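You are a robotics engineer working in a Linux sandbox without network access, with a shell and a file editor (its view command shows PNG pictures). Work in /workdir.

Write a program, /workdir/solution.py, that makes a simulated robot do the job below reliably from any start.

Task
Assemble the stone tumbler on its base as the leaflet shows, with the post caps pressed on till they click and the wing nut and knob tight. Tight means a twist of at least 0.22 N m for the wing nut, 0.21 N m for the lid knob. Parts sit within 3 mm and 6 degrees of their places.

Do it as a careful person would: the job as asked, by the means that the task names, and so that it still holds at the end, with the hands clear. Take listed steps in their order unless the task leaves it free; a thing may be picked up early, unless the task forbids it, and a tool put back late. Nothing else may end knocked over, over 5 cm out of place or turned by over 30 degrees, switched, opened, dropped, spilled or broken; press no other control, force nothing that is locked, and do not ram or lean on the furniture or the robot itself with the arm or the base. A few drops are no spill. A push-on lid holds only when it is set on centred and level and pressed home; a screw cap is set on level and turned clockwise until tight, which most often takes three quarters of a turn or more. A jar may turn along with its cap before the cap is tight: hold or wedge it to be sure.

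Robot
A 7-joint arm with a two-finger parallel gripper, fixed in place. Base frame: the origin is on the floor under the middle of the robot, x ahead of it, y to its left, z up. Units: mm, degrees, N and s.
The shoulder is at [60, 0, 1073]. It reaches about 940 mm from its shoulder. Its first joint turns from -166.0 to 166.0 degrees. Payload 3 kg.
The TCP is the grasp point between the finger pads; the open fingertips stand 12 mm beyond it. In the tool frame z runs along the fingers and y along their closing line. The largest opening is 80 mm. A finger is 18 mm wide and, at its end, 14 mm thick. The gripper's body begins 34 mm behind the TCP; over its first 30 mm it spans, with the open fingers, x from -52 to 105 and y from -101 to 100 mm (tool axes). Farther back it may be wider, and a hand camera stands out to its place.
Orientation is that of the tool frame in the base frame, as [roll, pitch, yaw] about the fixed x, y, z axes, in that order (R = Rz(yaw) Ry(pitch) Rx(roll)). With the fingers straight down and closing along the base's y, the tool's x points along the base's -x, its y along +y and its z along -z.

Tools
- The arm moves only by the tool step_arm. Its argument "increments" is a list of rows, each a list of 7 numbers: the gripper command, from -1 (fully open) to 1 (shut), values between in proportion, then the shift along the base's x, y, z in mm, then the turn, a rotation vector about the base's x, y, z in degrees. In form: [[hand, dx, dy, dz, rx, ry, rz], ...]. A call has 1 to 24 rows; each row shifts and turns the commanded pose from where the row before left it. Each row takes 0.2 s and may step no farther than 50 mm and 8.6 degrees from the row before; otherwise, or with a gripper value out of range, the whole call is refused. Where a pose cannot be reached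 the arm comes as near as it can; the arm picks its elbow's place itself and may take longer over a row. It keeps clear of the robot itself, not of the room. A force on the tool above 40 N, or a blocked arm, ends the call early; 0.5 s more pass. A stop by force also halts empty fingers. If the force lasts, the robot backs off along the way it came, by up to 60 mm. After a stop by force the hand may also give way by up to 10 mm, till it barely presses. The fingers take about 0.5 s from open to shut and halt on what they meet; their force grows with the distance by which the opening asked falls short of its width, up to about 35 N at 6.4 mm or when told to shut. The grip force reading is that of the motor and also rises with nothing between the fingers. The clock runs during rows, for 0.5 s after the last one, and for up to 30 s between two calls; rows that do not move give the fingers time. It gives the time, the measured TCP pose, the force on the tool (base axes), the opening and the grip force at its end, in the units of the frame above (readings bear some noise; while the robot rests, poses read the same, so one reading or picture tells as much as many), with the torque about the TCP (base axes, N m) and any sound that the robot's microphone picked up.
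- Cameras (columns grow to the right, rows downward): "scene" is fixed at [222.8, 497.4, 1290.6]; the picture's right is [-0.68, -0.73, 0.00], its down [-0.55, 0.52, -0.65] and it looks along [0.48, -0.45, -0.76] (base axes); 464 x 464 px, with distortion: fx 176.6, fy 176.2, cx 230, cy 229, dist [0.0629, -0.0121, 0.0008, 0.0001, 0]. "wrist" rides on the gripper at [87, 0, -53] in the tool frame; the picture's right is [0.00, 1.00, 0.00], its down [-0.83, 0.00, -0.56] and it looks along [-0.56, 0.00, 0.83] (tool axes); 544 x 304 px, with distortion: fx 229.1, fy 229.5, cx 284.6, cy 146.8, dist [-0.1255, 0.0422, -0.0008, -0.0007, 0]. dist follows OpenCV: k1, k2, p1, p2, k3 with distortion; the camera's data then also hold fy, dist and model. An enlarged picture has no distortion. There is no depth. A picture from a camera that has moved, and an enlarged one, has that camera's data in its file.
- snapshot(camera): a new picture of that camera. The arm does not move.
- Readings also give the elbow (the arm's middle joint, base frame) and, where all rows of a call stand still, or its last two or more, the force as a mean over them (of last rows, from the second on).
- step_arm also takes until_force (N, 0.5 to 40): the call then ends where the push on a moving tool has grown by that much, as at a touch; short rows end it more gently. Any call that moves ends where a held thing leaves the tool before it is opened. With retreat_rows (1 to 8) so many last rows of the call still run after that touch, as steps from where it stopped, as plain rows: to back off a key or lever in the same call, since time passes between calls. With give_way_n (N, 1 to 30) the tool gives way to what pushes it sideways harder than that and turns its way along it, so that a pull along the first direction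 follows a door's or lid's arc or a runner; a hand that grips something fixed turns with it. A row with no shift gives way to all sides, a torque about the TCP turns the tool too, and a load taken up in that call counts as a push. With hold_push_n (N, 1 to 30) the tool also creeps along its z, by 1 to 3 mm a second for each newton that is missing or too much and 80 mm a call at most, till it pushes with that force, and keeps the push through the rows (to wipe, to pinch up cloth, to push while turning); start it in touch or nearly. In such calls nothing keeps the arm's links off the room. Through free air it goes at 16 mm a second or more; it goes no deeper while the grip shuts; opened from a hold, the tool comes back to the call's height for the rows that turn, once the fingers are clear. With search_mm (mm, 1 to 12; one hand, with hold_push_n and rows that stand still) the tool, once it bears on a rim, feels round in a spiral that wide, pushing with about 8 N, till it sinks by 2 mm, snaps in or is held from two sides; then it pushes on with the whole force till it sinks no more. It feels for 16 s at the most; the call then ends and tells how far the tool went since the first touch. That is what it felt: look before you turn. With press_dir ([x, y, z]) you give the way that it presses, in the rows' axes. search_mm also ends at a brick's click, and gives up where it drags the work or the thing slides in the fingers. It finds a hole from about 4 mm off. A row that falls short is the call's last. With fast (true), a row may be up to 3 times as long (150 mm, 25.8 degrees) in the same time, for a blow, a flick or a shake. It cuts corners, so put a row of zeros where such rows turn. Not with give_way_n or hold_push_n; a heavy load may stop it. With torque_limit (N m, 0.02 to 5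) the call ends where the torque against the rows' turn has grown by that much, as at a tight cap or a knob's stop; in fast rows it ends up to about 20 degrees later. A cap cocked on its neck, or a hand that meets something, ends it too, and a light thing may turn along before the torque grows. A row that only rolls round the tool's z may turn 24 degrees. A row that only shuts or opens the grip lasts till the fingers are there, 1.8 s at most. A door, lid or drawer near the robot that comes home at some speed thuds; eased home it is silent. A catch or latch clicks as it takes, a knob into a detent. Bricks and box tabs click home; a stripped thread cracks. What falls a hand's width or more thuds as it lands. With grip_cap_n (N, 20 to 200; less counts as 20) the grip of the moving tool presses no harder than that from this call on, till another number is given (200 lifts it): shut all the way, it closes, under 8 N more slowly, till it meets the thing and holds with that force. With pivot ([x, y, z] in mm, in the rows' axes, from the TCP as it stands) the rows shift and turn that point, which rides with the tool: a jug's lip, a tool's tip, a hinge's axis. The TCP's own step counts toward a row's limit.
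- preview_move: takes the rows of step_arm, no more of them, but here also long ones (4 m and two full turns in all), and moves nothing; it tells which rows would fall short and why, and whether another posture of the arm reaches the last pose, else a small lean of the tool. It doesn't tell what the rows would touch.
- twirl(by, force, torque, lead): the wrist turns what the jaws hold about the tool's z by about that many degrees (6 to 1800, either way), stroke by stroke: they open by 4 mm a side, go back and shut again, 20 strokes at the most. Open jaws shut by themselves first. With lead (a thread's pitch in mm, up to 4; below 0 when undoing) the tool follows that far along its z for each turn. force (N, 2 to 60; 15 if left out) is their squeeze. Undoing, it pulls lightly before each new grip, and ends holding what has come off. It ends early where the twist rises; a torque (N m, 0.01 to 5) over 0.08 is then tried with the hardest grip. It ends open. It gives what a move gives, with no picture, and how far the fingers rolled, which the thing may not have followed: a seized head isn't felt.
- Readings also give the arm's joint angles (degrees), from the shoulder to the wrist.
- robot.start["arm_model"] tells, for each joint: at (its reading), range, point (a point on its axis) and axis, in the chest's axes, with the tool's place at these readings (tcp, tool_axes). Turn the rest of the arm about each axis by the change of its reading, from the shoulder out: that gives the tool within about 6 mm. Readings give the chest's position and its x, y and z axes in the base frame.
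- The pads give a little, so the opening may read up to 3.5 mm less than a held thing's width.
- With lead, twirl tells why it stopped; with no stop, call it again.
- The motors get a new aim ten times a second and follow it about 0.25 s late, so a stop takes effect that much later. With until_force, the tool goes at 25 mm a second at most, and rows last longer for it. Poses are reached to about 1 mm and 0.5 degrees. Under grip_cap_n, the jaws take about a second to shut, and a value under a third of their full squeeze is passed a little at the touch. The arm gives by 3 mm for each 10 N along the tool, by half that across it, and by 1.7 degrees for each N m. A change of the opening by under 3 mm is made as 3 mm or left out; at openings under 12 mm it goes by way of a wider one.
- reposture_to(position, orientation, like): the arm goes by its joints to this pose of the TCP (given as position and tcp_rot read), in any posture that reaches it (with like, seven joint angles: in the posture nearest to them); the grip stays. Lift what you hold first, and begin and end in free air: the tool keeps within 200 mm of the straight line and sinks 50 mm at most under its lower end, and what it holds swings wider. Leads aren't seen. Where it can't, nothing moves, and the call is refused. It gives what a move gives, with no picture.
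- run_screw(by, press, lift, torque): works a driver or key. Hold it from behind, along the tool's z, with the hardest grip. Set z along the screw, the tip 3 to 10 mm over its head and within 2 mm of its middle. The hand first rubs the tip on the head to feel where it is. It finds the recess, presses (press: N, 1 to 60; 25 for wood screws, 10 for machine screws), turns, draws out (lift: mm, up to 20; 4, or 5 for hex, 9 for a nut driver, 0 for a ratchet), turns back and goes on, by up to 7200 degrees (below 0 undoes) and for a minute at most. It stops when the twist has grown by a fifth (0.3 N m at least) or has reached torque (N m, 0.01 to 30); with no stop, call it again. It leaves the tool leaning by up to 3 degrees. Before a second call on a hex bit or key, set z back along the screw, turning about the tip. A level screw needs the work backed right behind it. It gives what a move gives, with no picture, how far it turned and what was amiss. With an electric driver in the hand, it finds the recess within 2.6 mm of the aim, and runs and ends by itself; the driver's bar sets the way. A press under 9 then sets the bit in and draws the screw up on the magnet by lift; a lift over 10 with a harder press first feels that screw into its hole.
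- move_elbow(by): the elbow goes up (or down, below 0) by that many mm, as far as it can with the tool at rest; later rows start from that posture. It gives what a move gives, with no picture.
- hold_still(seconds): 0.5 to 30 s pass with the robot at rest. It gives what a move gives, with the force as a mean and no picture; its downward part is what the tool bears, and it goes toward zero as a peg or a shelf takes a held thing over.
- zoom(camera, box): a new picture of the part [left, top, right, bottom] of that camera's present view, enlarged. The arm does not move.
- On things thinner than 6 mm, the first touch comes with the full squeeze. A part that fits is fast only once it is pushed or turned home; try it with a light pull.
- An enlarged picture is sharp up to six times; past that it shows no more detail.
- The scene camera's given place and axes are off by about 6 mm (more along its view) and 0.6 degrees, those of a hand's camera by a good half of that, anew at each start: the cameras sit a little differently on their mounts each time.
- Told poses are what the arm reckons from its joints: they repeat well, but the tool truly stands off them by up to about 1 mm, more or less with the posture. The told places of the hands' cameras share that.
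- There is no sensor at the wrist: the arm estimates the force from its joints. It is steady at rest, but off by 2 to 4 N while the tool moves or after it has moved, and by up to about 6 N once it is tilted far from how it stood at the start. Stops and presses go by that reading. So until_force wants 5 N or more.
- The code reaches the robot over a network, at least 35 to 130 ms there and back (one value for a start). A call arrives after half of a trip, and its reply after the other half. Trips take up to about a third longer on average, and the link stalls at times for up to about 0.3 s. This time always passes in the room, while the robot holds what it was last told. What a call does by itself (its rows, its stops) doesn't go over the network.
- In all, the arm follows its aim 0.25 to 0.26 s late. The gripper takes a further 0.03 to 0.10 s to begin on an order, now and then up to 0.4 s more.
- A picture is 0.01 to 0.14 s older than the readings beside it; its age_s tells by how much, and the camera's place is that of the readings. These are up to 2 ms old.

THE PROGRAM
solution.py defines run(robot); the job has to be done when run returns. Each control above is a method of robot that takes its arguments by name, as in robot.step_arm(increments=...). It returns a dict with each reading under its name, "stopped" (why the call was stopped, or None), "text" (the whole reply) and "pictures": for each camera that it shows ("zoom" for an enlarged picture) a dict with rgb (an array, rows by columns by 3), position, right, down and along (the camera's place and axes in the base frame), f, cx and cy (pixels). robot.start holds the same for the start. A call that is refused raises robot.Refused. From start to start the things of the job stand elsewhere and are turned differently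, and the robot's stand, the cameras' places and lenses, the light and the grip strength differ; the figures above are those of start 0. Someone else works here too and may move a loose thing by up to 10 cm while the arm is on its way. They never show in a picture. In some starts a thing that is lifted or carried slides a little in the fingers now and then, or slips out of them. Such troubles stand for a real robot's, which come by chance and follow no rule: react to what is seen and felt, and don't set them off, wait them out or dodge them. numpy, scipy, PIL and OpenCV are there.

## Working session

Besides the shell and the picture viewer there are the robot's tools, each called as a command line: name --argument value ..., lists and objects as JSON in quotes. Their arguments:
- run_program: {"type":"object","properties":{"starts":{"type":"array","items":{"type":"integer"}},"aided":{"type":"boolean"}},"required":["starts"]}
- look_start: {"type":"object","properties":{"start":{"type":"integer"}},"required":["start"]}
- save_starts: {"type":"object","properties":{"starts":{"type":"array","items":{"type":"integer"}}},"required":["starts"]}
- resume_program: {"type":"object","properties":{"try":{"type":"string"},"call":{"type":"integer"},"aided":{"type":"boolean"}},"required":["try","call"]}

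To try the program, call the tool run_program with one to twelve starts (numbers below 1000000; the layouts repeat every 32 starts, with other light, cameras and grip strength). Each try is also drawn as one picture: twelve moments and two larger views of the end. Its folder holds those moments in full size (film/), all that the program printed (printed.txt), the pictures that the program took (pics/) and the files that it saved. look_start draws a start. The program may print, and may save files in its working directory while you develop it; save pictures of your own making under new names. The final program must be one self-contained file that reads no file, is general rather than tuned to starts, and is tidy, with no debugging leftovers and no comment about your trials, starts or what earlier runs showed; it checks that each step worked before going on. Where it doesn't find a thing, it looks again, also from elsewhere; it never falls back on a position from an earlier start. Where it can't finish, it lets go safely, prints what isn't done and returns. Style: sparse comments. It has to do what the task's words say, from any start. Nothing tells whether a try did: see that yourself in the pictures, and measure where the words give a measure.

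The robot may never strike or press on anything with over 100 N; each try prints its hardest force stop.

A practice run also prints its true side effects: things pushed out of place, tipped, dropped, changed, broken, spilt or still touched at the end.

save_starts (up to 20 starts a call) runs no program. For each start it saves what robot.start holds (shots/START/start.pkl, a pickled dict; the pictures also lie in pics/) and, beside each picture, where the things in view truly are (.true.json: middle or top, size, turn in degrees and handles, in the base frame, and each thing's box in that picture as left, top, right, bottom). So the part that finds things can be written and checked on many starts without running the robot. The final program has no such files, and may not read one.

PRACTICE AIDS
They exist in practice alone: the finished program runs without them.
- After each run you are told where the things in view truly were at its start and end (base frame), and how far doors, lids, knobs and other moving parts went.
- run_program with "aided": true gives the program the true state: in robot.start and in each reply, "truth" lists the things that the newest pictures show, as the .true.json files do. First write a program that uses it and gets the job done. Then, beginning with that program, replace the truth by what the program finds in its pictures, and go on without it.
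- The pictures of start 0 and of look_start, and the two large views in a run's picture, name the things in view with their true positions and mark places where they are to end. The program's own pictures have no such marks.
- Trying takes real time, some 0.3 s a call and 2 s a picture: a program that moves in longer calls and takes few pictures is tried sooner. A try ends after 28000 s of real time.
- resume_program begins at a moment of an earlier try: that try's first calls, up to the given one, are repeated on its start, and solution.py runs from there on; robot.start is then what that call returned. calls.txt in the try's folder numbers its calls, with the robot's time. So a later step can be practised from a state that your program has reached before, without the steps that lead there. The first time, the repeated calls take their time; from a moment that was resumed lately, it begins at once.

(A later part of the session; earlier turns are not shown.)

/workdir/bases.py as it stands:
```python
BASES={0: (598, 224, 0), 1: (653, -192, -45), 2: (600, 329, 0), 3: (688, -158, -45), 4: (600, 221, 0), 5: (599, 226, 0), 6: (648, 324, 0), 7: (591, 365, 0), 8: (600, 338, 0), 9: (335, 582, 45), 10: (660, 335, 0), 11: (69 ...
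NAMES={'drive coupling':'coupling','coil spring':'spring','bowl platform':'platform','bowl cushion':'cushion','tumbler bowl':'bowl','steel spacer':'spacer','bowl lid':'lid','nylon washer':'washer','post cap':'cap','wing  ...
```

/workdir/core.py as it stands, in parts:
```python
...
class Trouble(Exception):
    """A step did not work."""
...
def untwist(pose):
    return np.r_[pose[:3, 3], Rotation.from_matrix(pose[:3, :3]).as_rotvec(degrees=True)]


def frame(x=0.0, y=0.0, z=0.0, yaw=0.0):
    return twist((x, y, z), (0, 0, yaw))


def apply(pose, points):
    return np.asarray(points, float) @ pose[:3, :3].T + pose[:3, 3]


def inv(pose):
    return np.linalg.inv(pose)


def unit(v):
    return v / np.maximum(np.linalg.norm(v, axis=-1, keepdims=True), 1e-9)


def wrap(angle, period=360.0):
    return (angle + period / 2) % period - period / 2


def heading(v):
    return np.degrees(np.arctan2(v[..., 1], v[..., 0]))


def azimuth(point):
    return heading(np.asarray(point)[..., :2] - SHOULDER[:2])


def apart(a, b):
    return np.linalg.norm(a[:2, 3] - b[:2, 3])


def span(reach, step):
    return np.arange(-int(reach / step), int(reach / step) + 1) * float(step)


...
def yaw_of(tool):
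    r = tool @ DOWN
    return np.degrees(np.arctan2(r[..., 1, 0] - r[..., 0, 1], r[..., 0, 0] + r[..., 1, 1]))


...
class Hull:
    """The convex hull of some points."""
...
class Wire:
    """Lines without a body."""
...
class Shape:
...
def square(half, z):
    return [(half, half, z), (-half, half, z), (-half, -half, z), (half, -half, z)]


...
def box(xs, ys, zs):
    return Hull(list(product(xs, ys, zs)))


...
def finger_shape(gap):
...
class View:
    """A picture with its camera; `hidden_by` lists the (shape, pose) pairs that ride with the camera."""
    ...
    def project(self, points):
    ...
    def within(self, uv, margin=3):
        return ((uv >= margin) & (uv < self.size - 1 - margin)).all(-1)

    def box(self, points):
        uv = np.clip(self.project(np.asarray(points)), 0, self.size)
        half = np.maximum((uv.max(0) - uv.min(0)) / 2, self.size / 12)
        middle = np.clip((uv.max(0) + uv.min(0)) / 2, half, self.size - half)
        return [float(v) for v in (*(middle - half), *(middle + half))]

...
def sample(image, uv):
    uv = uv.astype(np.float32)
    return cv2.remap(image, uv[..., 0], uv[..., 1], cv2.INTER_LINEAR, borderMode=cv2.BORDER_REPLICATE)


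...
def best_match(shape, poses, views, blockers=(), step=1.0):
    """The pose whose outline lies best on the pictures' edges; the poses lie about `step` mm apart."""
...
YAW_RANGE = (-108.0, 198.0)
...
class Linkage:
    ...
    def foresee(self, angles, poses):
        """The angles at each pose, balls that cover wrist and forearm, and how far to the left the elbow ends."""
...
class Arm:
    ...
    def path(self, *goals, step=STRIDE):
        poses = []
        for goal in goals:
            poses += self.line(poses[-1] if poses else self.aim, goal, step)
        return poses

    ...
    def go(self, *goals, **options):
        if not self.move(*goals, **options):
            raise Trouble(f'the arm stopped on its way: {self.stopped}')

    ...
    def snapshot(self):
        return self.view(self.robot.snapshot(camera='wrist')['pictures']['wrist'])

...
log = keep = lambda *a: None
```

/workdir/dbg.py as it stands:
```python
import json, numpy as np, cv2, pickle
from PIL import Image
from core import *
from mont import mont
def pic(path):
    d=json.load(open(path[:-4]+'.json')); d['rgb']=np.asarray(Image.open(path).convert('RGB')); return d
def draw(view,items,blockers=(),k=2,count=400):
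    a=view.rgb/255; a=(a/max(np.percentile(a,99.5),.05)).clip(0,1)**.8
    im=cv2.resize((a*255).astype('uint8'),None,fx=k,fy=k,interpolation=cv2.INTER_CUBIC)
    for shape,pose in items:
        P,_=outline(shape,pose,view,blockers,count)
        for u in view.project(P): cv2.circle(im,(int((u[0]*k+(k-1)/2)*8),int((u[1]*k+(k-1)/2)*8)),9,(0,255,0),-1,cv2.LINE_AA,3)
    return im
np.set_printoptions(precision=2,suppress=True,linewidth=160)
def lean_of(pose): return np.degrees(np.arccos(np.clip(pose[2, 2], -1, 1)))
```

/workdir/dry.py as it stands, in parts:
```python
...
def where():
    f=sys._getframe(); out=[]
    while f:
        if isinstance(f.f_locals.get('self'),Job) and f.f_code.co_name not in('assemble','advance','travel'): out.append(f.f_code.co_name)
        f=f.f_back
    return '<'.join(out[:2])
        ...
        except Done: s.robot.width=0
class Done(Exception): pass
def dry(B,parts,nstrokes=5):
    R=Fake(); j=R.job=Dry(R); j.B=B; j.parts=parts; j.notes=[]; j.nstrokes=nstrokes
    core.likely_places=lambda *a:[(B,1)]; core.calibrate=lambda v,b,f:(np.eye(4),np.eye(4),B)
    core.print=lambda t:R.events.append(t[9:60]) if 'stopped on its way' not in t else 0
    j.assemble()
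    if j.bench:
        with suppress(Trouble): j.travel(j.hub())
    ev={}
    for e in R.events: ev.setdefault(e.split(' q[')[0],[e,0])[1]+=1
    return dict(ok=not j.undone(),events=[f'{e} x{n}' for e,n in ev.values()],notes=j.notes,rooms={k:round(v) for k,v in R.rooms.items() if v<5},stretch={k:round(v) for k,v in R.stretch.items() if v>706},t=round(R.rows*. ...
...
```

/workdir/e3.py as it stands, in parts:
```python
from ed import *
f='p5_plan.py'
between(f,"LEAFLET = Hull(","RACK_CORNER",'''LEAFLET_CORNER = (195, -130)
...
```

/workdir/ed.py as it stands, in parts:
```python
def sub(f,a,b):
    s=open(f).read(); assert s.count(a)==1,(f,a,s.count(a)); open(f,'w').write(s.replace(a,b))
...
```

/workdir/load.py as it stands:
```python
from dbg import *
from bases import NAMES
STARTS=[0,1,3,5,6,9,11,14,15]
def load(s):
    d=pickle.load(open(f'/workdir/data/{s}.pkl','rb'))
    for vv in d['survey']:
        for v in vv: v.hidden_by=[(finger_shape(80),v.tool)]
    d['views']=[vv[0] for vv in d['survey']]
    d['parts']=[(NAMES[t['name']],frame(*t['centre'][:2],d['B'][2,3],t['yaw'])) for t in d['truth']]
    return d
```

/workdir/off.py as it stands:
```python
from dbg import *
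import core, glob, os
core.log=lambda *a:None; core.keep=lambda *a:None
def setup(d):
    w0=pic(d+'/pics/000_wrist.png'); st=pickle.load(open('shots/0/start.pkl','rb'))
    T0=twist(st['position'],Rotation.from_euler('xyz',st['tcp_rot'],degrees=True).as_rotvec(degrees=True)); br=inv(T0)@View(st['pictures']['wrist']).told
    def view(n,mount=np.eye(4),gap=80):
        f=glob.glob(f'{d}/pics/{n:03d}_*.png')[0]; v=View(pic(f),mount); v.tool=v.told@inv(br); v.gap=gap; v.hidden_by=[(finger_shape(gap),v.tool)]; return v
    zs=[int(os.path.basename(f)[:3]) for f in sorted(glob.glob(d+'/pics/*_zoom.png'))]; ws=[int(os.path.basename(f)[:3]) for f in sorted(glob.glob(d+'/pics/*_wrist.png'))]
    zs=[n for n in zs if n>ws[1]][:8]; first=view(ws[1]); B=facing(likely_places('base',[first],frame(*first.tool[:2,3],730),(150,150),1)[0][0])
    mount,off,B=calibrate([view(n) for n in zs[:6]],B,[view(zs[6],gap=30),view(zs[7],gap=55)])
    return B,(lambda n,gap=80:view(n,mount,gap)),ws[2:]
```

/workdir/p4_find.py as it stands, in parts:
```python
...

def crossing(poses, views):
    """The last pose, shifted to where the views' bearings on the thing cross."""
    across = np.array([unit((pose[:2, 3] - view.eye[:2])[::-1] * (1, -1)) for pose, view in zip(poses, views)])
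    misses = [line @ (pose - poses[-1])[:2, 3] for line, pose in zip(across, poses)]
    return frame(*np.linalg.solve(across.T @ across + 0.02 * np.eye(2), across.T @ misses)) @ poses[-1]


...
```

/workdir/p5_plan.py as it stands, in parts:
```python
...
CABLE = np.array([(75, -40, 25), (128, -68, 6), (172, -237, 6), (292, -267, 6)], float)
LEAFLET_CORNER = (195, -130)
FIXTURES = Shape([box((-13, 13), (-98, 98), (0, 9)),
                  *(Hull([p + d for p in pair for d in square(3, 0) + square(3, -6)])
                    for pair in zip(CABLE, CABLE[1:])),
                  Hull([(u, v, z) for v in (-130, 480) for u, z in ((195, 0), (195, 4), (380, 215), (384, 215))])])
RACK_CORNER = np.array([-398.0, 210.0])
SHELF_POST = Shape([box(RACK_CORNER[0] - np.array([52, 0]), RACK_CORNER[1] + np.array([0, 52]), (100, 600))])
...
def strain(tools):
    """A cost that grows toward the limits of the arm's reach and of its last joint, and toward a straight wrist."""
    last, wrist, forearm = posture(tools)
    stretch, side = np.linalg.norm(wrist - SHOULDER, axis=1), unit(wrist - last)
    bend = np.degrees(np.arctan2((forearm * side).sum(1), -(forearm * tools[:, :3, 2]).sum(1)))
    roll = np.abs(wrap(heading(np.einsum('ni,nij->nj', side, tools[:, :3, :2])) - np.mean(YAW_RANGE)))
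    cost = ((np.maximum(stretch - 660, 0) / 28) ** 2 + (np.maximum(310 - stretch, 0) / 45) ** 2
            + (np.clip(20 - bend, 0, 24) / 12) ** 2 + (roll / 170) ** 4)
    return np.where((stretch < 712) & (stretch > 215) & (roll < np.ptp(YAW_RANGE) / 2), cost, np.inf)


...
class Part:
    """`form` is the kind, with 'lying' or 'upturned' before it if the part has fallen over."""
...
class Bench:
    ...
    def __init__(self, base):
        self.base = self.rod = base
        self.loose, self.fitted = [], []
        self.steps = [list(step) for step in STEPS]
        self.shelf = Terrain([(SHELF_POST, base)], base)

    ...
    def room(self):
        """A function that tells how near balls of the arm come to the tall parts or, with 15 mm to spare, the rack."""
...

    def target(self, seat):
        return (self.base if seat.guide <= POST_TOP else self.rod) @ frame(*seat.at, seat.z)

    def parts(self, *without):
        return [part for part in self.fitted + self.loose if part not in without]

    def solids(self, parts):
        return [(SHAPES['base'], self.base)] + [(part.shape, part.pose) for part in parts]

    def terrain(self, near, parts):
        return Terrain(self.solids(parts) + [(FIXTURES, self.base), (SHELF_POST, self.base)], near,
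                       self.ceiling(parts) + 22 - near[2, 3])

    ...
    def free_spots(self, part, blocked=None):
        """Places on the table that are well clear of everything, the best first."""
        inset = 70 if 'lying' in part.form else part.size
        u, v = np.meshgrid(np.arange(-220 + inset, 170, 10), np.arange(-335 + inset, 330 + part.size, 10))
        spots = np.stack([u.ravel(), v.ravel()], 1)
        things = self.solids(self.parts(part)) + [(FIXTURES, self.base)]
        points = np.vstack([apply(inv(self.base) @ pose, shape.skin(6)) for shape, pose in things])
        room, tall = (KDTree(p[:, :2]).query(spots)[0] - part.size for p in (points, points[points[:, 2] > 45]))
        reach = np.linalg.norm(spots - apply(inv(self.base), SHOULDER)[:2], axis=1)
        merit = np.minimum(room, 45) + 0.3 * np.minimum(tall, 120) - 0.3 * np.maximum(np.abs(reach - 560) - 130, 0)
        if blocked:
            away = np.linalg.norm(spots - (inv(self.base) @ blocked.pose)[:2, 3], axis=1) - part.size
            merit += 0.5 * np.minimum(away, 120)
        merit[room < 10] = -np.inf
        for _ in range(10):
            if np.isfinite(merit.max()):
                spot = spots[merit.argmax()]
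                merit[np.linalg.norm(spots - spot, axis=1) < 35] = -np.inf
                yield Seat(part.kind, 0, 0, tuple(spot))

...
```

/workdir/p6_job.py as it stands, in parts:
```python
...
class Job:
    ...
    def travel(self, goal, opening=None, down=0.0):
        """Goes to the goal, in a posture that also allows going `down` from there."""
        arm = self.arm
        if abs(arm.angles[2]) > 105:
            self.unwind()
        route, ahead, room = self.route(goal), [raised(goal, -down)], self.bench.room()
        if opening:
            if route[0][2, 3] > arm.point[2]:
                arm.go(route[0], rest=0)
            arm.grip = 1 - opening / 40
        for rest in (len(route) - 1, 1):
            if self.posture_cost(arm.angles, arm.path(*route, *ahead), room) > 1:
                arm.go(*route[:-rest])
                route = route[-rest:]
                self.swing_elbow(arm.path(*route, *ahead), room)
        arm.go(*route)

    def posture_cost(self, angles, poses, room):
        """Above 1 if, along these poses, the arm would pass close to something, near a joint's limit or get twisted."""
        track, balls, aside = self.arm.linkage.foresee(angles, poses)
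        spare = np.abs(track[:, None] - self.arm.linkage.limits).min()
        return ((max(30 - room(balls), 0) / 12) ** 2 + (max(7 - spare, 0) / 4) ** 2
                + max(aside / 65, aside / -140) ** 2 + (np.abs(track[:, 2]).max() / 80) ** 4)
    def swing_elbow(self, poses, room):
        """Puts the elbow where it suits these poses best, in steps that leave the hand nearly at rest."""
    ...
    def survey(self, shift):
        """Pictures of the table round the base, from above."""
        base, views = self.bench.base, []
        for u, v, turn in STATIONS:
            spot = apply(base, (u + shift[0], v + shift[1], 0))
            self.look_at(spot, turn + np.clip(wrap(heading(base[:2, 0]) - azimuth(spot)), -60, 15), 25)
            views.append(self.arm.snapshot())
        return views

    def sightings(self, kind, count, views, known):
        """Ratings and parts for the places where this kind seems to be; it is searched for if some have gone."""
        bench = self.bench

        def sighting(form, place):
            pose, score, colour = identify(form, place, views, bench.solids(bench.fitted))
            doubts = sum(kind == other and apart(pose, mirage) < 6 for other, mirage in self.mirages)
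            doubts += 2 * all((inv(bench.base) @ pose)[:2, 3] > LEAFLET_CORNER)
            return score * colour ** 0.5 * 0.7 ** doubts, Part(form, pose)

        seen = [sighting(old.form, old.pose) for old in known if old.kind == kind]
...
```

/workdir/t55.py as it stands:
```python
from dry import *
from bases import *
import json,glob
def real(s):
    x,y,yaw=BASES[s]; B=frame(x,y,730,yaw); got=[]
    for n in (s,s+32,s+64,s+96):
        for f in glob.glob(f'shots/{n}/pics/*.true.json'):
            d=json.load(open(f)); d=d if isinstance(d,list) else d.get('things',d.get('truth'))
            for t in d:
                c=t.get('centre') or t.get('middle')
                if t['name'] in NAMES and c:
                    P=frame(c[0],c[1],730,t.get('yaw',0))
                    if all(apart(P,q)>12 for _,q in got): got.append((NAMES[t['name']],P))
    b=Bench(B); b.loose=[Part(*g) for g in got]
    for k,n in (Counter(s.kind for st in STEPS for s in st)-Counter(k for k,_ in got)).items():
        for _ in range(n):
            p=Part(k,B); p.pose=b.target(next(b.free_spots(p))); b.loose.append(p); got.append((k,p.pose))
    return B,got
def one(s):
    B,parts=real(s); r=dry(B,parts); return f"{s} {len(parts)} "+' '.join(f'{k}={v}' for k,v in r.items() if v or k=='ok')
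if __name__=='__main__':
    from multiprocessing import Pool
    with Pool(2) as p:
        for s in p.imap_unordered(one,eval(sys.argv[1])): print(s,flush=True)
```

View /workdir/v.png

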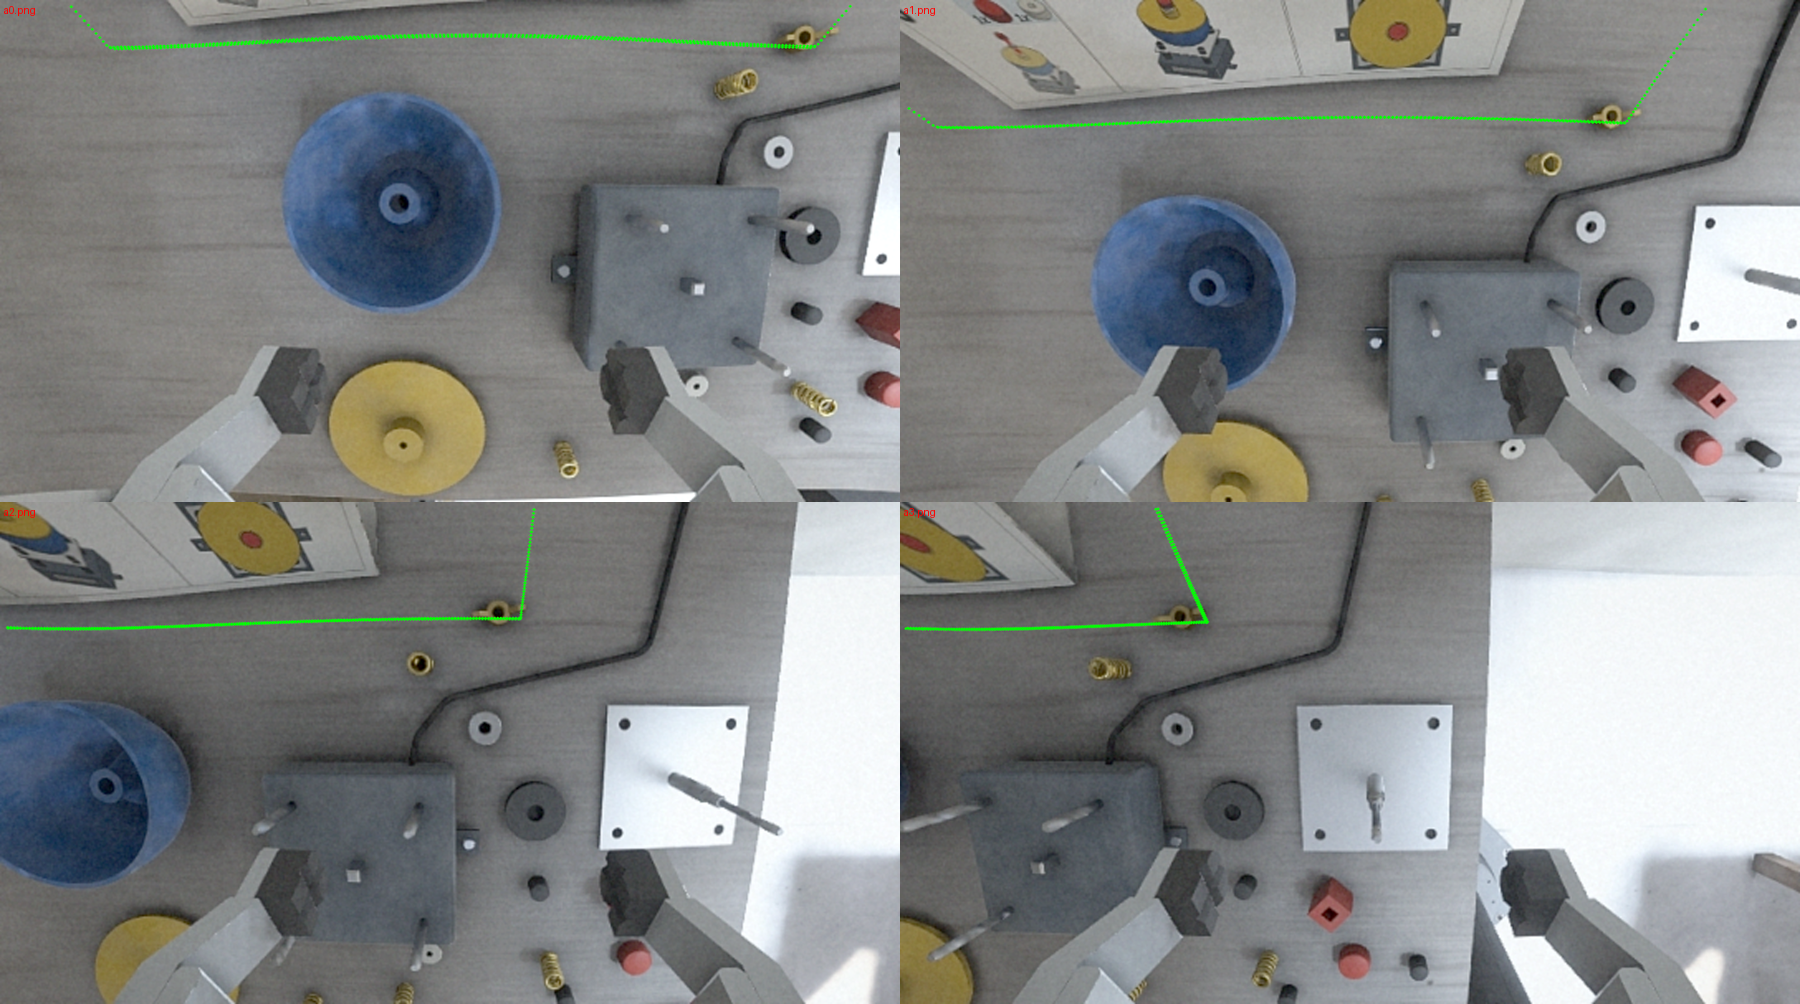

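```bash
cd /workdir; ls runs | tail -22; ls runs/$(ls runs | tail -2 | head -1); python3 - <<'E'
import json,glob
from bases import *
from core import *
for s in range(16):
    x,y,yaw=BASES[s]; B=frame(x,y,730,yaw)
    seen=set()
    for n in (s,s+32,s+64,s+96):
        for f in glob.glob(f'shots/{n}/pics/*.true.json'):
            d=json.load(open(f)); d=d if isinstance(d,list) else d.get('things',d.get('truth'))
            for t in d:
                if t['name'] not in NAMES and t['name'] not in seen:
                    seen.add(t['name'])
                    print(s,t['name'],end='; ')
E
python3 - <<'E'
from load import *
d=load(0); print(d.keys()); print([t['name'] for t in d['truth']])
E
```

```text
056_start39
056_start43
056_start47
056_start65
056_start70
057_start39
058_start39
059_start16
060_start16
061_start16
062_start17
062_start18
063_start18
064_start19
064_start20
065_start20
066_start21
066_start22
067_start23
067_start24
067_start25
068_start24
calls.txt
film
film.png
pics
printed.txt
solution.py
dict_keys(['scene', 'zooms', 'cal', 'survey', 'first', 'B0', 'mount', 'B', 'truth', 'views', 'parts'])
['drive coupling', 'coil spring', 'coil spring', 'coil spring', 'coil spring', 'bowl platform', 'bowl cushion', 'tumbler bowl', 'steel spacer', 'bowl lid', 'nylon washer', 'post cap', 'post cap', 'post cap', 'post cap', 'wing nut']
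```

```bash
cd /workdir; cat > t60.py <<'E'
from off import *
import load, pickle, os
sets={}
if os.path.exists('leaf.pkl'): sets=pickle.load(open('leaf.pkl','rb'))
else:
    for s in load.STARTS:
        d=load.load(s); sets[s]=(d['B'],[(v.rgb,v.pose,v.focal,v.centre,v.dist,v.tool) for v in d['views']])
    for r in ['059_start16','062_start17','064_start19','064_start20','066_start21','066_start22','067_start23','067_start24','067_start25']:
        try:
            B,view,ws=setup('runs/'+r); sets[int(r[9:])]=(B,[(v.rgb,v.pose,v.focal,v.centre,v.dist,v.tool) for v in map(view,ws[:8])])
        except Exception as e: print(r,e)
    pickle.dump(sets,open('leaf.pkl','wb'))
def mk(t):
    v=View.__new__(View); v.rgb,v.pose,v.focal,v.centre,v.dist,v.tool=t; v.size=np.array(v.rgb.shape[1::-1]); v.hidden_by=[(finger_shape(80),v.tool)]; v.told=v.pose; return v
sets={s:(B,[mk(t) for t in vs]) for s,(B,vs) in sets.items()}
if __name__=='__main__':
    ims=[]
    for s,(B,vs) in sets.items():
        u,v=np.meshgrid(np.arange(330,130,-1.),np.arange(560,-200,-1.),indexing='ij'); P=apply(B,np.stack([u,v,0*u],-1))
        acc=0; W=1e-6
        for w in vs:
            uv=w.project(P); k=w.within(uv)*sample(w.clear,uv)*unit(w.eye-P)[...,2]**10; acc=acc+sample(w.rgb,uv)*k[...,None]; W=W+k
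        im=(acc/W[...,None]).astype('uint8').copy()
        for uu in (200,250): im[330-uu,::4]=(0,255,0)
        for vv in range(-100,501,100): im[::4,560-vv]=(0,255,0)
        cv2.putText(im,str(s),(5,190),0,.8,(255,0,0),2); ims.append(im)
    ims+=[0*ims[0]]*(len(ims)%2)
    Image.fromarray(np.vstack([np.hstack(ims[i:i+2]) for i in range(0,len(ims),2)])).save('v.png')
E
python3 t60.py
```

```text
(no output)
```

View /workdir/v.png

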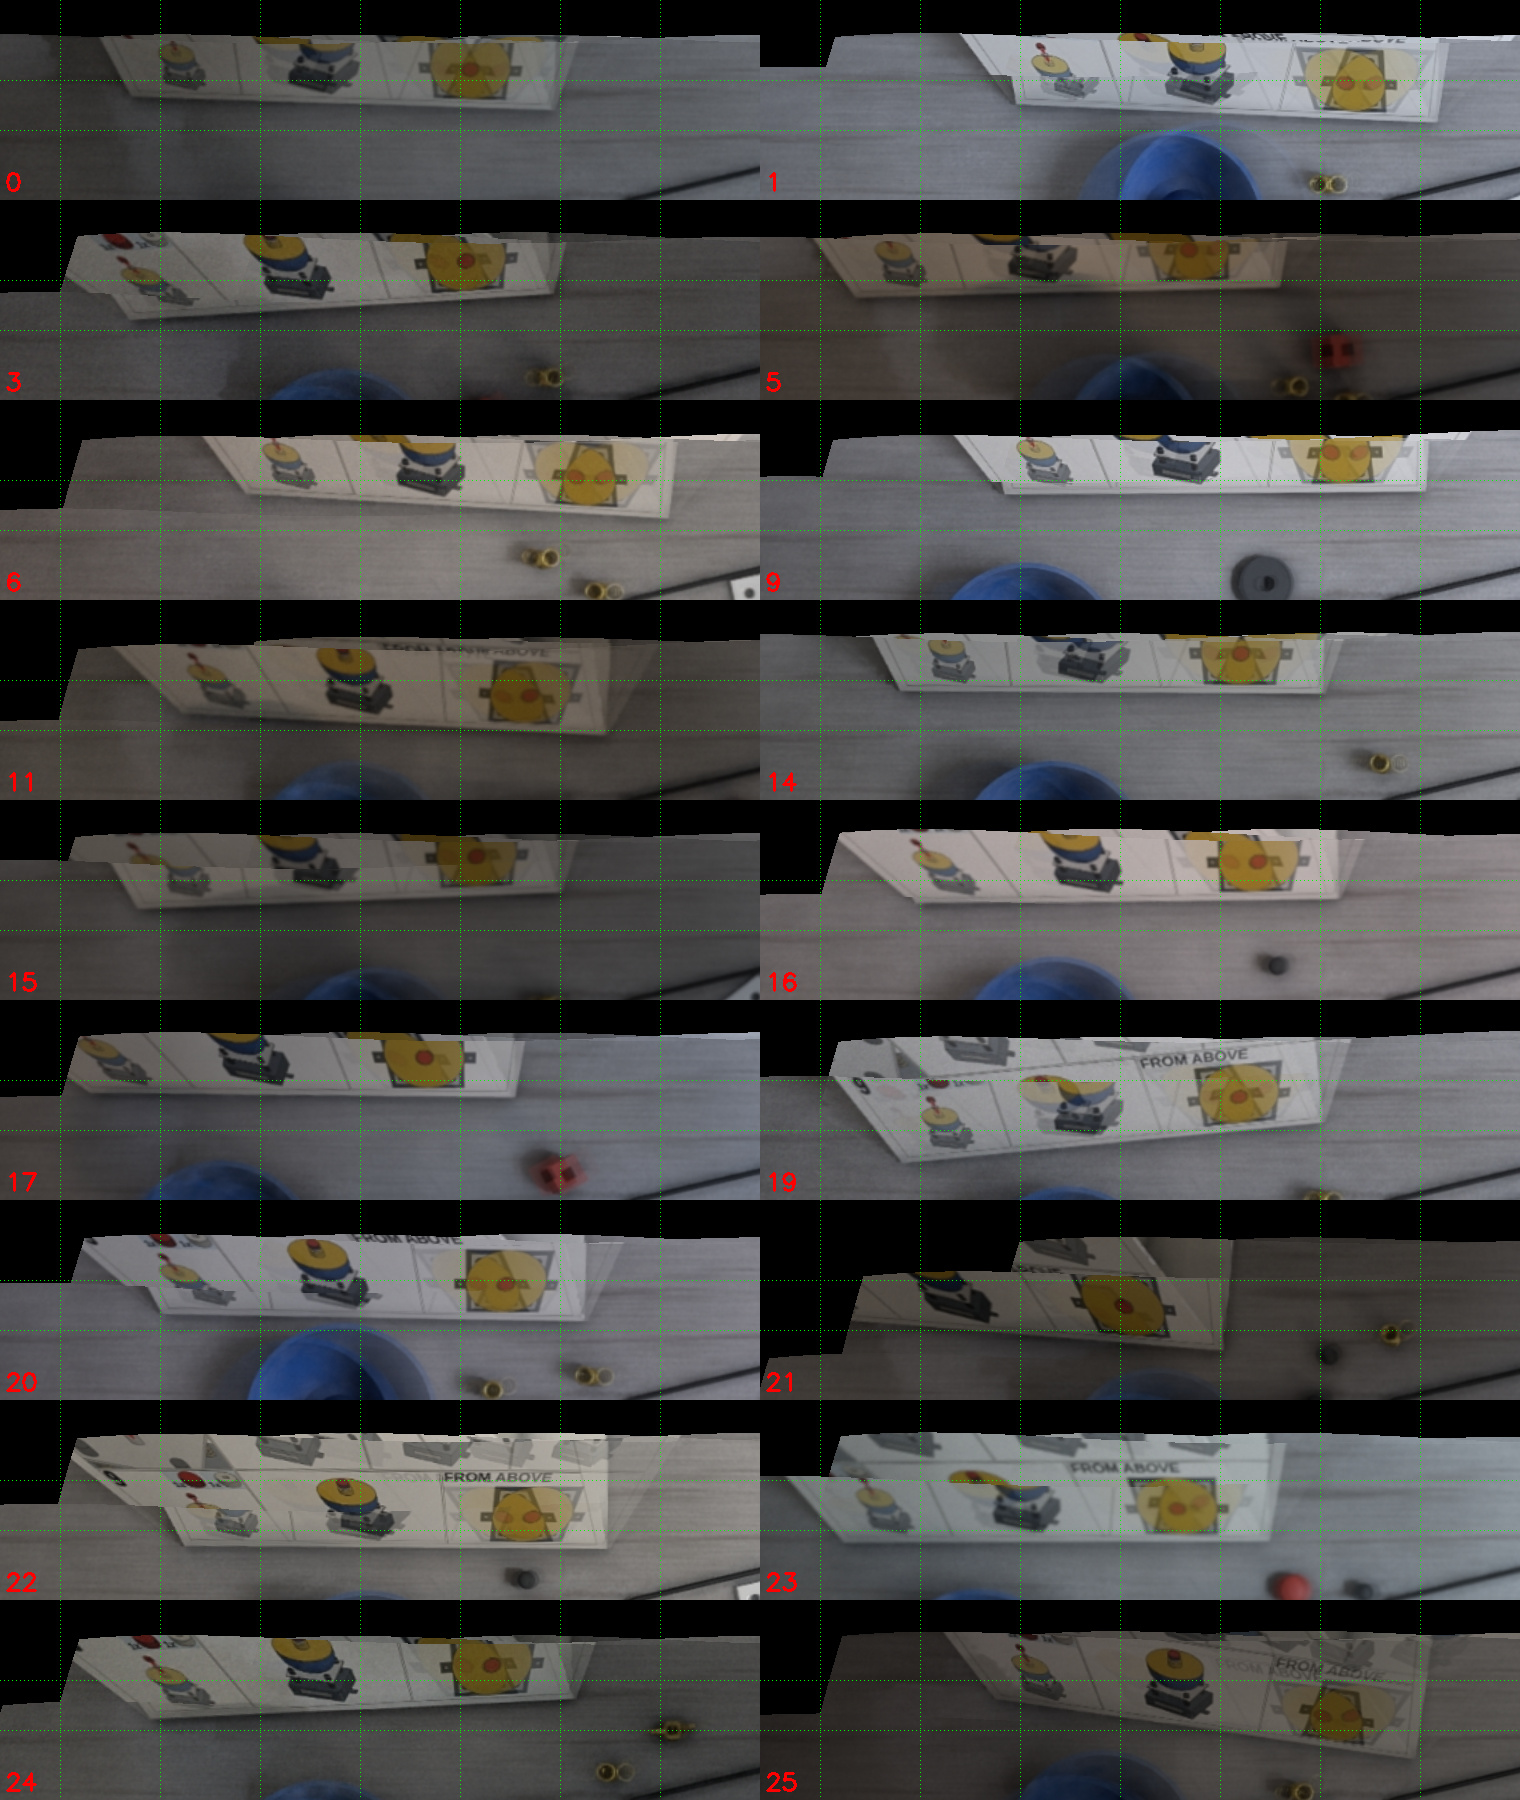

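```bash
cd /workdir; cat > t61.py <<'E'
from t60 import *
import time
def wire(lean,h=80,half=210):
    t=np.array([np.sin(np.radians(lean)),0,np.cos(np.radians(lean))])*h
    a,b=np.array([0,-half,0.]),np.array([0,half,0.])
    return Shape([Wire([(a,b),(a,a+t),(b,b+t)])])
for s,(B,vs) in sets.items():
    t=time.time(); vs=vs[:4]
    poses=[B@frame(u,v,0,yaw) for u in np.arange(150,271,4) for v in np.arange(60,341,10) for yaw in span(12,1)]
    best=None
    pose,score=best_match(wire(25),poses,vs,step=4)
    pose,score2=best_match(wire(25),[pose@frame(u,v,0,yaw) for u in span(8,1) for v in span(60,2) for yaw in span(1,.5)],vs,step=2)
    t=time.time()-t
    res=[(best_match(wire(l,150,hf),[pose@frame(u,v,0,yaw) for u in span(3,1) for v in span(4,1) for yaw in span(.5,.25)],vs,step=1.5)[1],l,hf) for l in (10,15,20,25,30,35,40) for hf in (208,210,212)]
    print(s,untwist(inv(B)@pose)[[0,1,5]],round(score,2),round(score2,2),max(res),round(t,1))
E
python3 t61.py
```

```text
0 [226.86 215.97  -2.  ] 0.72 0.85 (np.float64(0.8664817160387766), 30, 212) 9.1
1 [217.39  93.99  -2.5 ] 0.75 0.88 (np.float64(0.9020202821364794), 30, 212) 8.0
3 [223.1  218.06   3.5 ] 0.7 0.85 (np.float64(0.9177236239882864), 30, 212) 9.9
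5 [237.   249.98   1.5 ] 0.75 0.89 (np.float64(0.9067364203785676), 30, 212) 9.3
6 [224.   100.14  -3.5 ] 0.64 0.86 (np.float64(0.8655763513729494), 30, 212) 7.9
9 [236.93 103.98   0.5 ] 0.75 0.92 (np.float64(0.9163260505597719), 25, 210) 7.6
11 [206.21 163.99  -3.  ] 0.82 0.87 (np.float64(0.8918080582890275), 30, 212) 6.7
14 [238. 206.  -0.] 0.75 0.88 (np.float64(0.8946813347310446), 25, 212) 7.6
15 [230.  210.    2.5] 0.84 0.92 (np.float64(0.9321106892285234), 30, 212) 7.8
16 [229.   189.98   0.5 ] 0.66 0.87 (np.float64(0.9019961224109022), 30, 212) 7.4
17 [234. 180.  -1.] 0.49 0.67 (np.float64(0.6628342380370117), 25, 210) 7.5
19 [187.34 206.1    5.5 ] 0.71 0.86 (np.float64(0.863844104344546), 30, 212) 7.7
20 [212.93 186.02  -1.  ] 0.76 0.87 (np.float64(0.8794871407634257), 30, 212) 9.0
21 [196.43 304.19  -5.  ] 0.51 0.83 (np.float64(0.8797855869098505), 30, 208) 7.4
22 [183. 162.  -0.] 0.81 0.86 (np.float64(0.8521757181895472), 30, 212) 9.7
23 [188.  260.    0.5] 0.73 0.85 (np.float64(0.8767258822962424), 30, 212) 8.0
24 [221.21 195.95   3.  ] 0.69 0.9 (np.float64(0.9196948678331304), 30, 212) 7.8
25 [201.29 112.12  -8.  ] 0.64 0.8 (np.float64(0.7506839962060443), 30, 212) 7.9
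```

```bash
cd /workdir; sed -n 330,385p p6_job.py; cat ed.py; cat build.sh; cat rep.py; cat devrun.py
```

```text
        return inv(view.tool) @ fit.pose if score > 0.28 else None

    def take(self, grasp):
        arm, part, hold = self.arm, grasp.part, grasp.hold
        part.barred.append(part.pose @ grasp.tool)
        self.approach(grasp)
        tool = part.pose @ grasp.tool
        arm.go(raised(tool, 28), rest=0)
        if not arm.creep(tool, 7):
            raise Trouble(f'something is in the way of the fingers at the {part.kind}')
        arm.settle(tool, 0.5)
        held = inv(arm.pose) @ part.pose @ frame(yaw=wrap(yaw_of(grasp.tool), 90) * bool(hold.skew))
        held[1, 3] = inv(grasp.tool)[1, 3]
        arm.open_to(0)
        log('  gap', arm.gap, arm.force)  #DBG
        least = max(hold.width - (10 if part.kind == 'cushion' else 3.5), 2.5)
        if arm.stopped or not least < arm.gap < hold.width + 2.2 + 0.4 * hold.skew:
            if arm.gap > 2.5:
                self.mirages += [(other.kind, other.pose) for other in self.bench.loose
                                 if {part.kind, other.kind} <= {'spacer', 'washer'} or other is part]
            arm.open_to(hold.opening)
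            raise Trouble(f'the fingers did not close on the {part.kind}')
        part.barred.pop()
        self.load = Load(part, held, hold.opening, held)
        if (seen := self.sight_load(0)) is not None:
            self.load = self.load._replace(seen=seen)

    # ------------------------------------------------------------ setting it down

    def lower(self, z, force, slow=()):
        """Goes straight down to z, slowly near the `slow` heights; returns the height that it got to."""
        arm, heights = self.arm, [self.arm.aim[2, 3]]
        while heights[-1] > z:
            heights.append(max(heights[-1] - (1.5 if any(abs(heights[-1] - h) < 8 for h in slow) else 4), z))
        calm = arm.force  #DBG
        arm.follow([raised(arm.aim, h - heights[0]) for h in heights[1:]], 2, until_force=force)
        if arm.gap < 2.5:
            raise Trouble(f'the {self.load.part.kind} slipped out of the fingers')
        if arm.stopped: log('  touch', arm.point[2] - z, arm.force - calm)  #DBG
        return arm.point[2]

    def insert(self, tool, entry, lift):
        """Lowers the load over a post or the rod, to its seat or to `lift` above that."""
        arm, seat = self.arm, tool[2, 3]
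        slack = {'knob': 2.5, 'lid': 4}.get(self.load.part.kind, 7) if entry else 7
        arm.go(raised(tool, entry + 3), step=8)
        arm.settle(raised(tool, entry + 3), 0.3 if entry else 1.0)
        for force in (8, 12, 0, 12):
            if force:
                z = self.lower(seat + (lift or -3), force, (seat + entry - 2, seat + lift))
            elif entry and not lift:
                arm.follow([], 3, hold_push_n=10, search_mm=4, press_dir=[0, 0, -1])
                log('  search', arm.reply.get('the tool went since the first touch'))  #DBG
                arm.aim, z = arm.pose, arm.point[2]
            if z < seat + lift + slack:
                return
def sub(f,a,b):
    s=open(f).read(); assert s.count(a)==1,(f,a,s.count(a)); open(f,'w').write(s.replace(a,b))
def between(f,a,b,new):
    s=open(f).read(); assert s.count(a)==1,(f,a,s.count(a)); i=s.index(a); j=s.index(b,i) if b else len(s); open(f,'w').write(s[:i]+new+s[j:])
cd /workdir; cat p1_geom.py p2_vision.py p3_arm.py $(ls p[4-9]_*.py 2>/dev/null) > core.py
grep -v '#DBG' core.py > final.py
echo 'log = keep = lambda *a: None' >> core.py
import sys,re,glob,pickle
from core import *
d=sorted(glob.glob(f'runs/{sys.argv[1]}*'))[-1]; L=open(d+'/log.txt').read().split('\n')
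print(' | '.join(re.sub(r'GRASP (\S+) (\S+) tilt (\d+)\S* \S+@(\[.*\])( TABLE)? (\d+).*',lambda m:f"{m[1]} c{float(m[2]):.0f} t{m[3]}{'->T' if m[5] else ''} @{m[6]}",l) for l in L if l.startswith('GRASP')))
bad=[f'{i}:{l[:150]}' for i,l in enumerate(L) if ('   !' in l and 'snap' not in l and 'torque asked' not in l) or l.startswith(('PRINT','Trace','real')) or 'search' in l]
print('\n'.join(bad[:25])); print('snaps',sum('   !' in l and 'snap' in l for l in L),'swings',[' '.join(l.split()[1:4]) for l in L if l.startswith('  swing')])
print('nut',[l.split()[1] for l in L if l.startswith('  nut')]); T=[l for l in L if l.startswith('    turn')]; print('\n'.join(T[-6:]))
print('slid',[l.split()[1] for l in L if l.startswith('  slid')]); print('seated',[l.split()[-1] for l in L if l.startswith('  seated')])
print('touch',[' '.join(l.split()[1:2]) for l in L if l.startswith('  touch')]); print([l for l in L if 'twirl' in l and '!' not in l])
import core, pickle, time, copy, traceback
from dbg import *
TRACE=[]; KEPT=[]; LAST={}; TIME={}; SH=dict(SHAPES,rod=ROD_TIP)
def fmt(x):
    if isinstance(x,(float,np.floating)): return f'{x:.2f}'
    if isinstance(x,core.Seat): return f'{x.kind}@{np.round(x.at)}'+('' if x.guide else ' TABLE')
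    return str(x)
F=[None]
def log(*a): F[0].write(' '.join(map(fmt,a))+'\n'); F[0].flush()
KIND={id(s):k for k,s in SHAPES.items()}
def keep(tag,kind,pose,view,blockers):
    v=copy.copy(view); v.__dict__.pop('tones',None); v.__dict__.pop('clear',None); v.hidden_by=[]
    KEPT.append(dict(tag=tag,kind=kind,pose=pose,view=v,gap=LAST['gap'],blockers=[(KIND.get(id(s)),p) for s,p in blockers],truth=LAST.get('truth')))
    log('   #',len(KEPT)-1,[(t['centre'],t.get('tilt')) for t in LAST.get('truth') or [] if NAMES.get(t['name'])==kind and np.hypot(*(t['centre'][:2]-pose[:2,3]))<20] or '')
    cv2.imwrite(f'd{len(KEPT)-1:03d}_{tag}_{kind}.jpg',draw(view,[(SH[kind],pose)],blockers)[...,::-1])
from bases import NAMES
class Spy:
    def __init__(s,r): s._r=r; s.start=r.start; s.Refused=r.Refused; s.n=0
    def __getattr__(s,k):
        def f(**kw):
            t0=time.time(); r=getattr(s._r,k)(**kw); s.n+=1; T=TIME.setdefault(k,[0,0]); T[0]+=1; T[1]+=round(time.time()-t0,1)
            if 'finger_gap' in r: LAST['gap']=r['finger_gap']
            if 'joint angles' in r: TRACE.append((s.n,k,r['t'],r['joint angles'],r['position']))
            if r.get('pictures'): LAST['truth']=r.get('truth')
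            if r.get('stopped') and 'as was asked' not in r['stopped'] or r.get('heard') or any(x.startswith('out of reach') for x in r): log('   !',s.n,k,r.get('stopped'),r.get('heard',''),r.get('position'),r.get('joint angles'),[x for x in r if x.startswith('out of')])
            return r
        return f
def run(robot,main=None):
    F[0]=open('log.txt','w'); core.log=log; core.keep=keep; KEPT.clear(); TRACE.clear(); t=time.time()
    core.print=lambda *a:(log('PRINT',*a),print(*a) if not str(a[0]).startswith('cal') else 0)
    try: (main or core.run)(Spy(robot))
    except Exception: log(traceback.format_exc()); print(traceback.format_exc()[-600:])
    finally: pickle.dump(TRACE,open('trace.pkl','wb')); pickle.dump(KEPT,open('kept.pkl','wb')); log('real',round(time.time()-t),TIME); TIME.clear()
```

```bash
cd /workdir; python3 - <<'E'
from ed import *
sub('p5_plan.py','''LEAFLET_CORNER = (195, -130)
FIXTURES = Shape([box((-13, 13), (-98, 98), (0, 9)),
                  *(Hull([p + d for p in pair for d in square(3, 0) + square(3, -6)])
                    for pair in zip(CABLE, CABLE[1:])),
                  Hull([(u, v, z) for v in (-130, 480) for u, z in ((195, 0), (195, 4), (380, 215), (384, 215))])])
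''','''LUGS_AND_CABLE = Shape([box((-13, 13), (-98, 98), (0, 9)),
                        *(Hull([p + d for p in pair for d in square(3, 0) + square(3, -6)])
                          for pair in zip(CABLE, CABLE[1:]))])
LEAFLET = Shape([Hull([(u, v, z) for v in (-216, 216) for u, z in ((-3, 0), (-3, 4), (130, 265), (134, 265))])])
''')
sub('p5_plan.py','''    roll = np.abs(wrap(heading(np.einsum('ni,nij->nj', side, tools[:, :3, :2])) - np.mean(YAW_RANGE)))
''','''    roll = wrap(heading(np.einsum('ni,nij->nj', side, tools[:, :3, :2])) - np.mean(YAW_RANGE))
    winding = wrap(yaw_of(tools) - azimuth(tools[:, :3, 3]) - np.mean(YAW_RANGE))
''')
sub('p5_plan.py','''    return np.where((stretch < 712) & (stretch > 215) & (roll < np.ptp(YAW_RANGE) / 2), cost, np.inf)
''','''    turnable = (np.abs(roll) < np.ptp(YAW_RANGE) / 2) & (np.abs(roll - winding) < 120)
    return np.where((stretch < 712) & (stretch > 215) & turnable, cost, np.inf)
''')
sub('p5_plan.py','''        self.loose, self.fitted = [], []
''','''        self.loose, self.fitted, self.fixtures = [], [], {LUGS_AND_CABLE: base}
''')
sub('p5_plan.py','self.solids(parts) + [(FIXTURES, self.base), (SHELF_POST, self.base)], near,','self.solids(parts) + [*self.fixtures.items(), (SHELF_POST, self.base)], near,')
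sub('p5_plan.py','self.solids(self.parts(part)) + [(FIXTURES, self.base)]','self.solids(self.parts(part)) + list(self.fixtures.items())')
sub('p5_plan.py','''    def target(self, seat):
''','''    def on_leaflet(self, pose):
        u, v = (inv(self.fixtures[LEAFLET]) @ pose)[:2, 3] if LEAFLET in self.fixtures else (0, 0)
        return u > 0 and abs(v) < 240

    def target(self, seat):
''')
sub('p4_find.py','''def crossing(poses, views):
''','''def sight_leaflet(base, views):
    """The pose of the leaflet's foot, behind the base, and its score."""
    rim = Shape([Wire([[(0, -211, 0), (0, 211, 0)], *([(0, v, 0), (38, v, 70)] for v in (-211, 211))])])
    poses = [base @ frame(210 + u, 200 + v, 0, yaw) for u in span(60, 4) for v in span(140, 20) for yaw in span(12, 1)]
    pose = best_match(rim, poses, views, step=4)[0]
    poses = [pose @ frame(u, v, 0, yaw) for u in span(6, 2) for v in span(160, 4) for yaw in span(1, 0.5)]
    return best_match(rim, poses, views, step=3)


def crossing(poses, views):
''')
sub('p6_job.py','''            views.append(self.arm.snapshot())
        return views
''','''            views.append(self.arm.snapshot())
        if LEAFLET not in self.bench.fixtures:
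            pose, score = sight_leaflet(base, views[:4])
            log('leaflet', untwist(inv(base) @ pose), score)  #DBG
            if score > 0.5:
                self.bench.fixtures[LEAFLET] = pose
        return views
''')
sub('p6_job.py','''            doubts = sum(kind == other and apart(pose, mirage) < 6 for other, mirage in self.mirages)
            doubts += 2 * all((inv(bench.base) @ pose)[:2, 3] > LEAFLET_CORNER)
            return score * colour ** 0.5 * 0.7 ** doubts, Part(form, pose)
''','''            doubts = sum(kind == other and apart(pose, mirage) < 6 for other, mirage in self.mirages)
            return score * colour ** 0.5 * 0.7 ** (doubts + 2 * bench.on_leaflet(pose)), Part(form, pose)
''')
sub('p6_job.py','''                self.swing_elbow(arm.path(*route, *ahead), room)
        arm.go(*route)
''','''                self.swing_elbow(arm.path(*route, *ahead), room)
        now, coming = (room(arm.linkage.foresee(arm.angles, poses)[1])
                       for poses in ([arm.aim], arm.path(*route, *ahead)))
        log('  room', now, coming) if coming < 5 else 0  #DBG
        if coming < min(now - 3, -12):
            raise Trouble('the forearm would touch something')
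        arm.go(*route)
''')
sub('dry.py',"core.likely_places=lambda *a:[(B,1)];","core.sight_leaflet=lambda b,v:(b@frame(*LEAF),1); core.likely_places=lambda *a:[(B,1)];")
sub('dry.py',"class Done(Exception): pass","class Done(Exception): pass\nLEAF=[225,190,0,0]")
E
sh build.sh; cat > t62.py <<'E'
from t60 import *
import time
for s,(B,vs) in sets.items():
    t=time.time(); p,sc=sight_leaflet(B,vs[:4]); print(s,untwist(inv(B)@p)[[0,1,5]],round(sc,2),round(time.time()-t,1), 'without:',round(sight_leaflet(B@frame(-200,-200),vs[4:8])[1],2))
E
python3 t62.py; ls runs/063_start18/pics | head -30
```

```text
0 [227.86 215.93  -2.  ] 0.86 4.8 without: 0.26
1 [217.58  92.01  -2.5 ] 0.87 4.4 without: 0.32
3 [224.  220.1   3.5] 0.84 4.4 without: 0.25
5 [237.79 252.     1.5 ] 0.89 4.4 without: 0.3
6 [224.   100.14  -3.5 ] 0.87 3.8 without: 0.31
9 [237.93 104.     0.5 ] 0.9 4.1 without: 0.33
11 [206.21 163.99  -3.  ] 0.89 3.0 without: 0.28
14 [238.  208.   -0.5] 0.88 4.1 without: 0.3
15 [229.58 211.99   2.  ] 0.9 3.4 without: 0.24
16 [228.14 191.97   0.5 ] 0.89 3.2 without: 0.32
17 [235.33 255.99  -1.  ] 0.71 3.1 without: 0.32
19 [187.25 208.07   5.5 ] 0.87 4.2 without: 0.25
20 [212.07 184.03  -1.  ] 0.87 4.1 without: 0.36
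21 [196.09 303.91  -5.  ] 0.76 2.7 without: 0.26
22 [182.  164.   -0.5] 0.85 4.2 without: 0.27
23 [188.  260.    0.5] 0.86 4.1 without: 0.35
24 [220.21 195.9    2.5 ] 0.89 4.0 without: 0.23
25 [200.89 112.08  -8.  ] 0.8 2.6 without: 0.34
000_scene.json
000_scene.png
000_wrist.json
000_wrist.png
001_zoom.json
001_zoom.png
002_zoom.json
002_zoom.png
003_zoom.json
003_zoom.png
007_wrist.json
007_wrist.png
010_zoom.json
010_zoom.png
012_zoom.json
012_zoom.png
015_zoom.json
015_zoom.png
017_zoom.json
017_zoom.png
020_zoom.json
020_zoom.png
022_zoom.json
022_zoom.png
024_zoom.json
024_zoom.png
027_zoom.json
027_zoom.png
031_wrist.json
031_wrist.png
```

```bash
cd /workdir; cat > t63.py <<'E'
import dry as D
from lay2 import *
from t55 import real
LEAVES={0:(228,216,-2),1:(218,92,-2.5),3:(224,220,3.5),5:(238,252,1.5),6:(224,100,-3.5),9:(238,104,.5),11:(206,164,-3),14:(238,208,-.5),15:(230,212,2),21:(196,304,-5),22:(182,164,-.5),23:(188,260,.5),24:(220,196,2.5),25:(201,112,-8)}
def one(s):
    u,v,yaw=LEAVES.get(s,(215,190,0)); D.LEAF[:]=[u,v,0,yaw]; low=[]
    core.log=lambda *a:low.append(round(a[2])) if a[0]=='  room' else 0
    B,parts=(real if s<16 else real2)(s); r=dry(B,parts); return f"{s} {len(parts)} "+' '.join(f'{k}={v}' for k,v in r.items() if v or k=='ok')+f' foreseen {low}'
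if __name__=='__main__':
    from multiprocessing import Pool
    with Pool(2) as p:
        for s in p.imap_unordered(one,eval(sys.argv[1])): print(s,flush=True)
E
time python3 t63.py "[24,21,22,23,25]+list(range(16))"
```

```text
24 17 ok=True notes=['spacer r619 c4->T'] t=583 foreseen []
21 17 ok=True notes=['cap r845 c5->T', 'cap r596 c4->T', 'bowl r839 c9->T', 'cap r810 c4->T'] stretch={'approach<take': 706} t=643 foreseen []
22 17 ok=True notes=['cap r800 c5->T', 'knob r619 c0->T'] stretch={'approach<take': 711} t=601 foreseen []
23 17 ok=True t=565 foreseen []
25 17 ok=True t=571 foreseen []
0 17 ok=True events=['OUT take r462 z767 q[ 11.  26.   7. 138. -98.  12. 119.] x1', 'OUT take r462 z760 q[   7.   28.   11.  137. -100.   13.  119.] x1', 'something is in the way of the fingers at the washe x1'] t=609 foreseen []
1 17 ok=True notes=['cap r669 c3->T'] t=566 foreseen []
2 17 ok=True notes=['cap r739 c4->T', 'cap r592 c3->T'] t=601 foreseen []
3 17 ok=True notes=['bowl r833 c5->T'] rooms={'carry<put': 2} t=586 foreseen []
4 17 ok=True notes=['cap r481 c6->T'] t=574 foreseen []
5 17 ok=True t=564 foreseen []
6 17 ok=True t=560 foreseen []
7 17 ok=True notes=['cap r828 c7->T', 'cap r765 c1->T'] stretch={'take': 706} t=599 foreseen []
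8 17 ok=True notes=['cap r725 c4->T'] t=576 foreseen []
9 17 ok=True notes=['cushion r800 c2->T'] t=590 foreseen []
10 17 ok=True notes=['cap r812 c5->T', 'cap r791 c3->T'] stretch={'approach<take': 712} t=608 foreseen []
12 17 ok=True notes=['cap r493 c5->T', 'nut r740 c6->T'] t=599 foreseen []
11 17 ok=True notes=['bowl r857 c8->T'] stretch={'approach<take': 707, 'take': 710, 'carry<put': 708} t=576 foreseen []
13 17 ok=True notes=['nut r566 c7->T'] t=572 foreseen []
14 17 ok=True t=568 foreseen []
15 17 ok=True notes=['bowl r787 c3->T'] t=579 foreseen []
real	4m9.493s
user	8m1.357s
sys	0m1.409s
```

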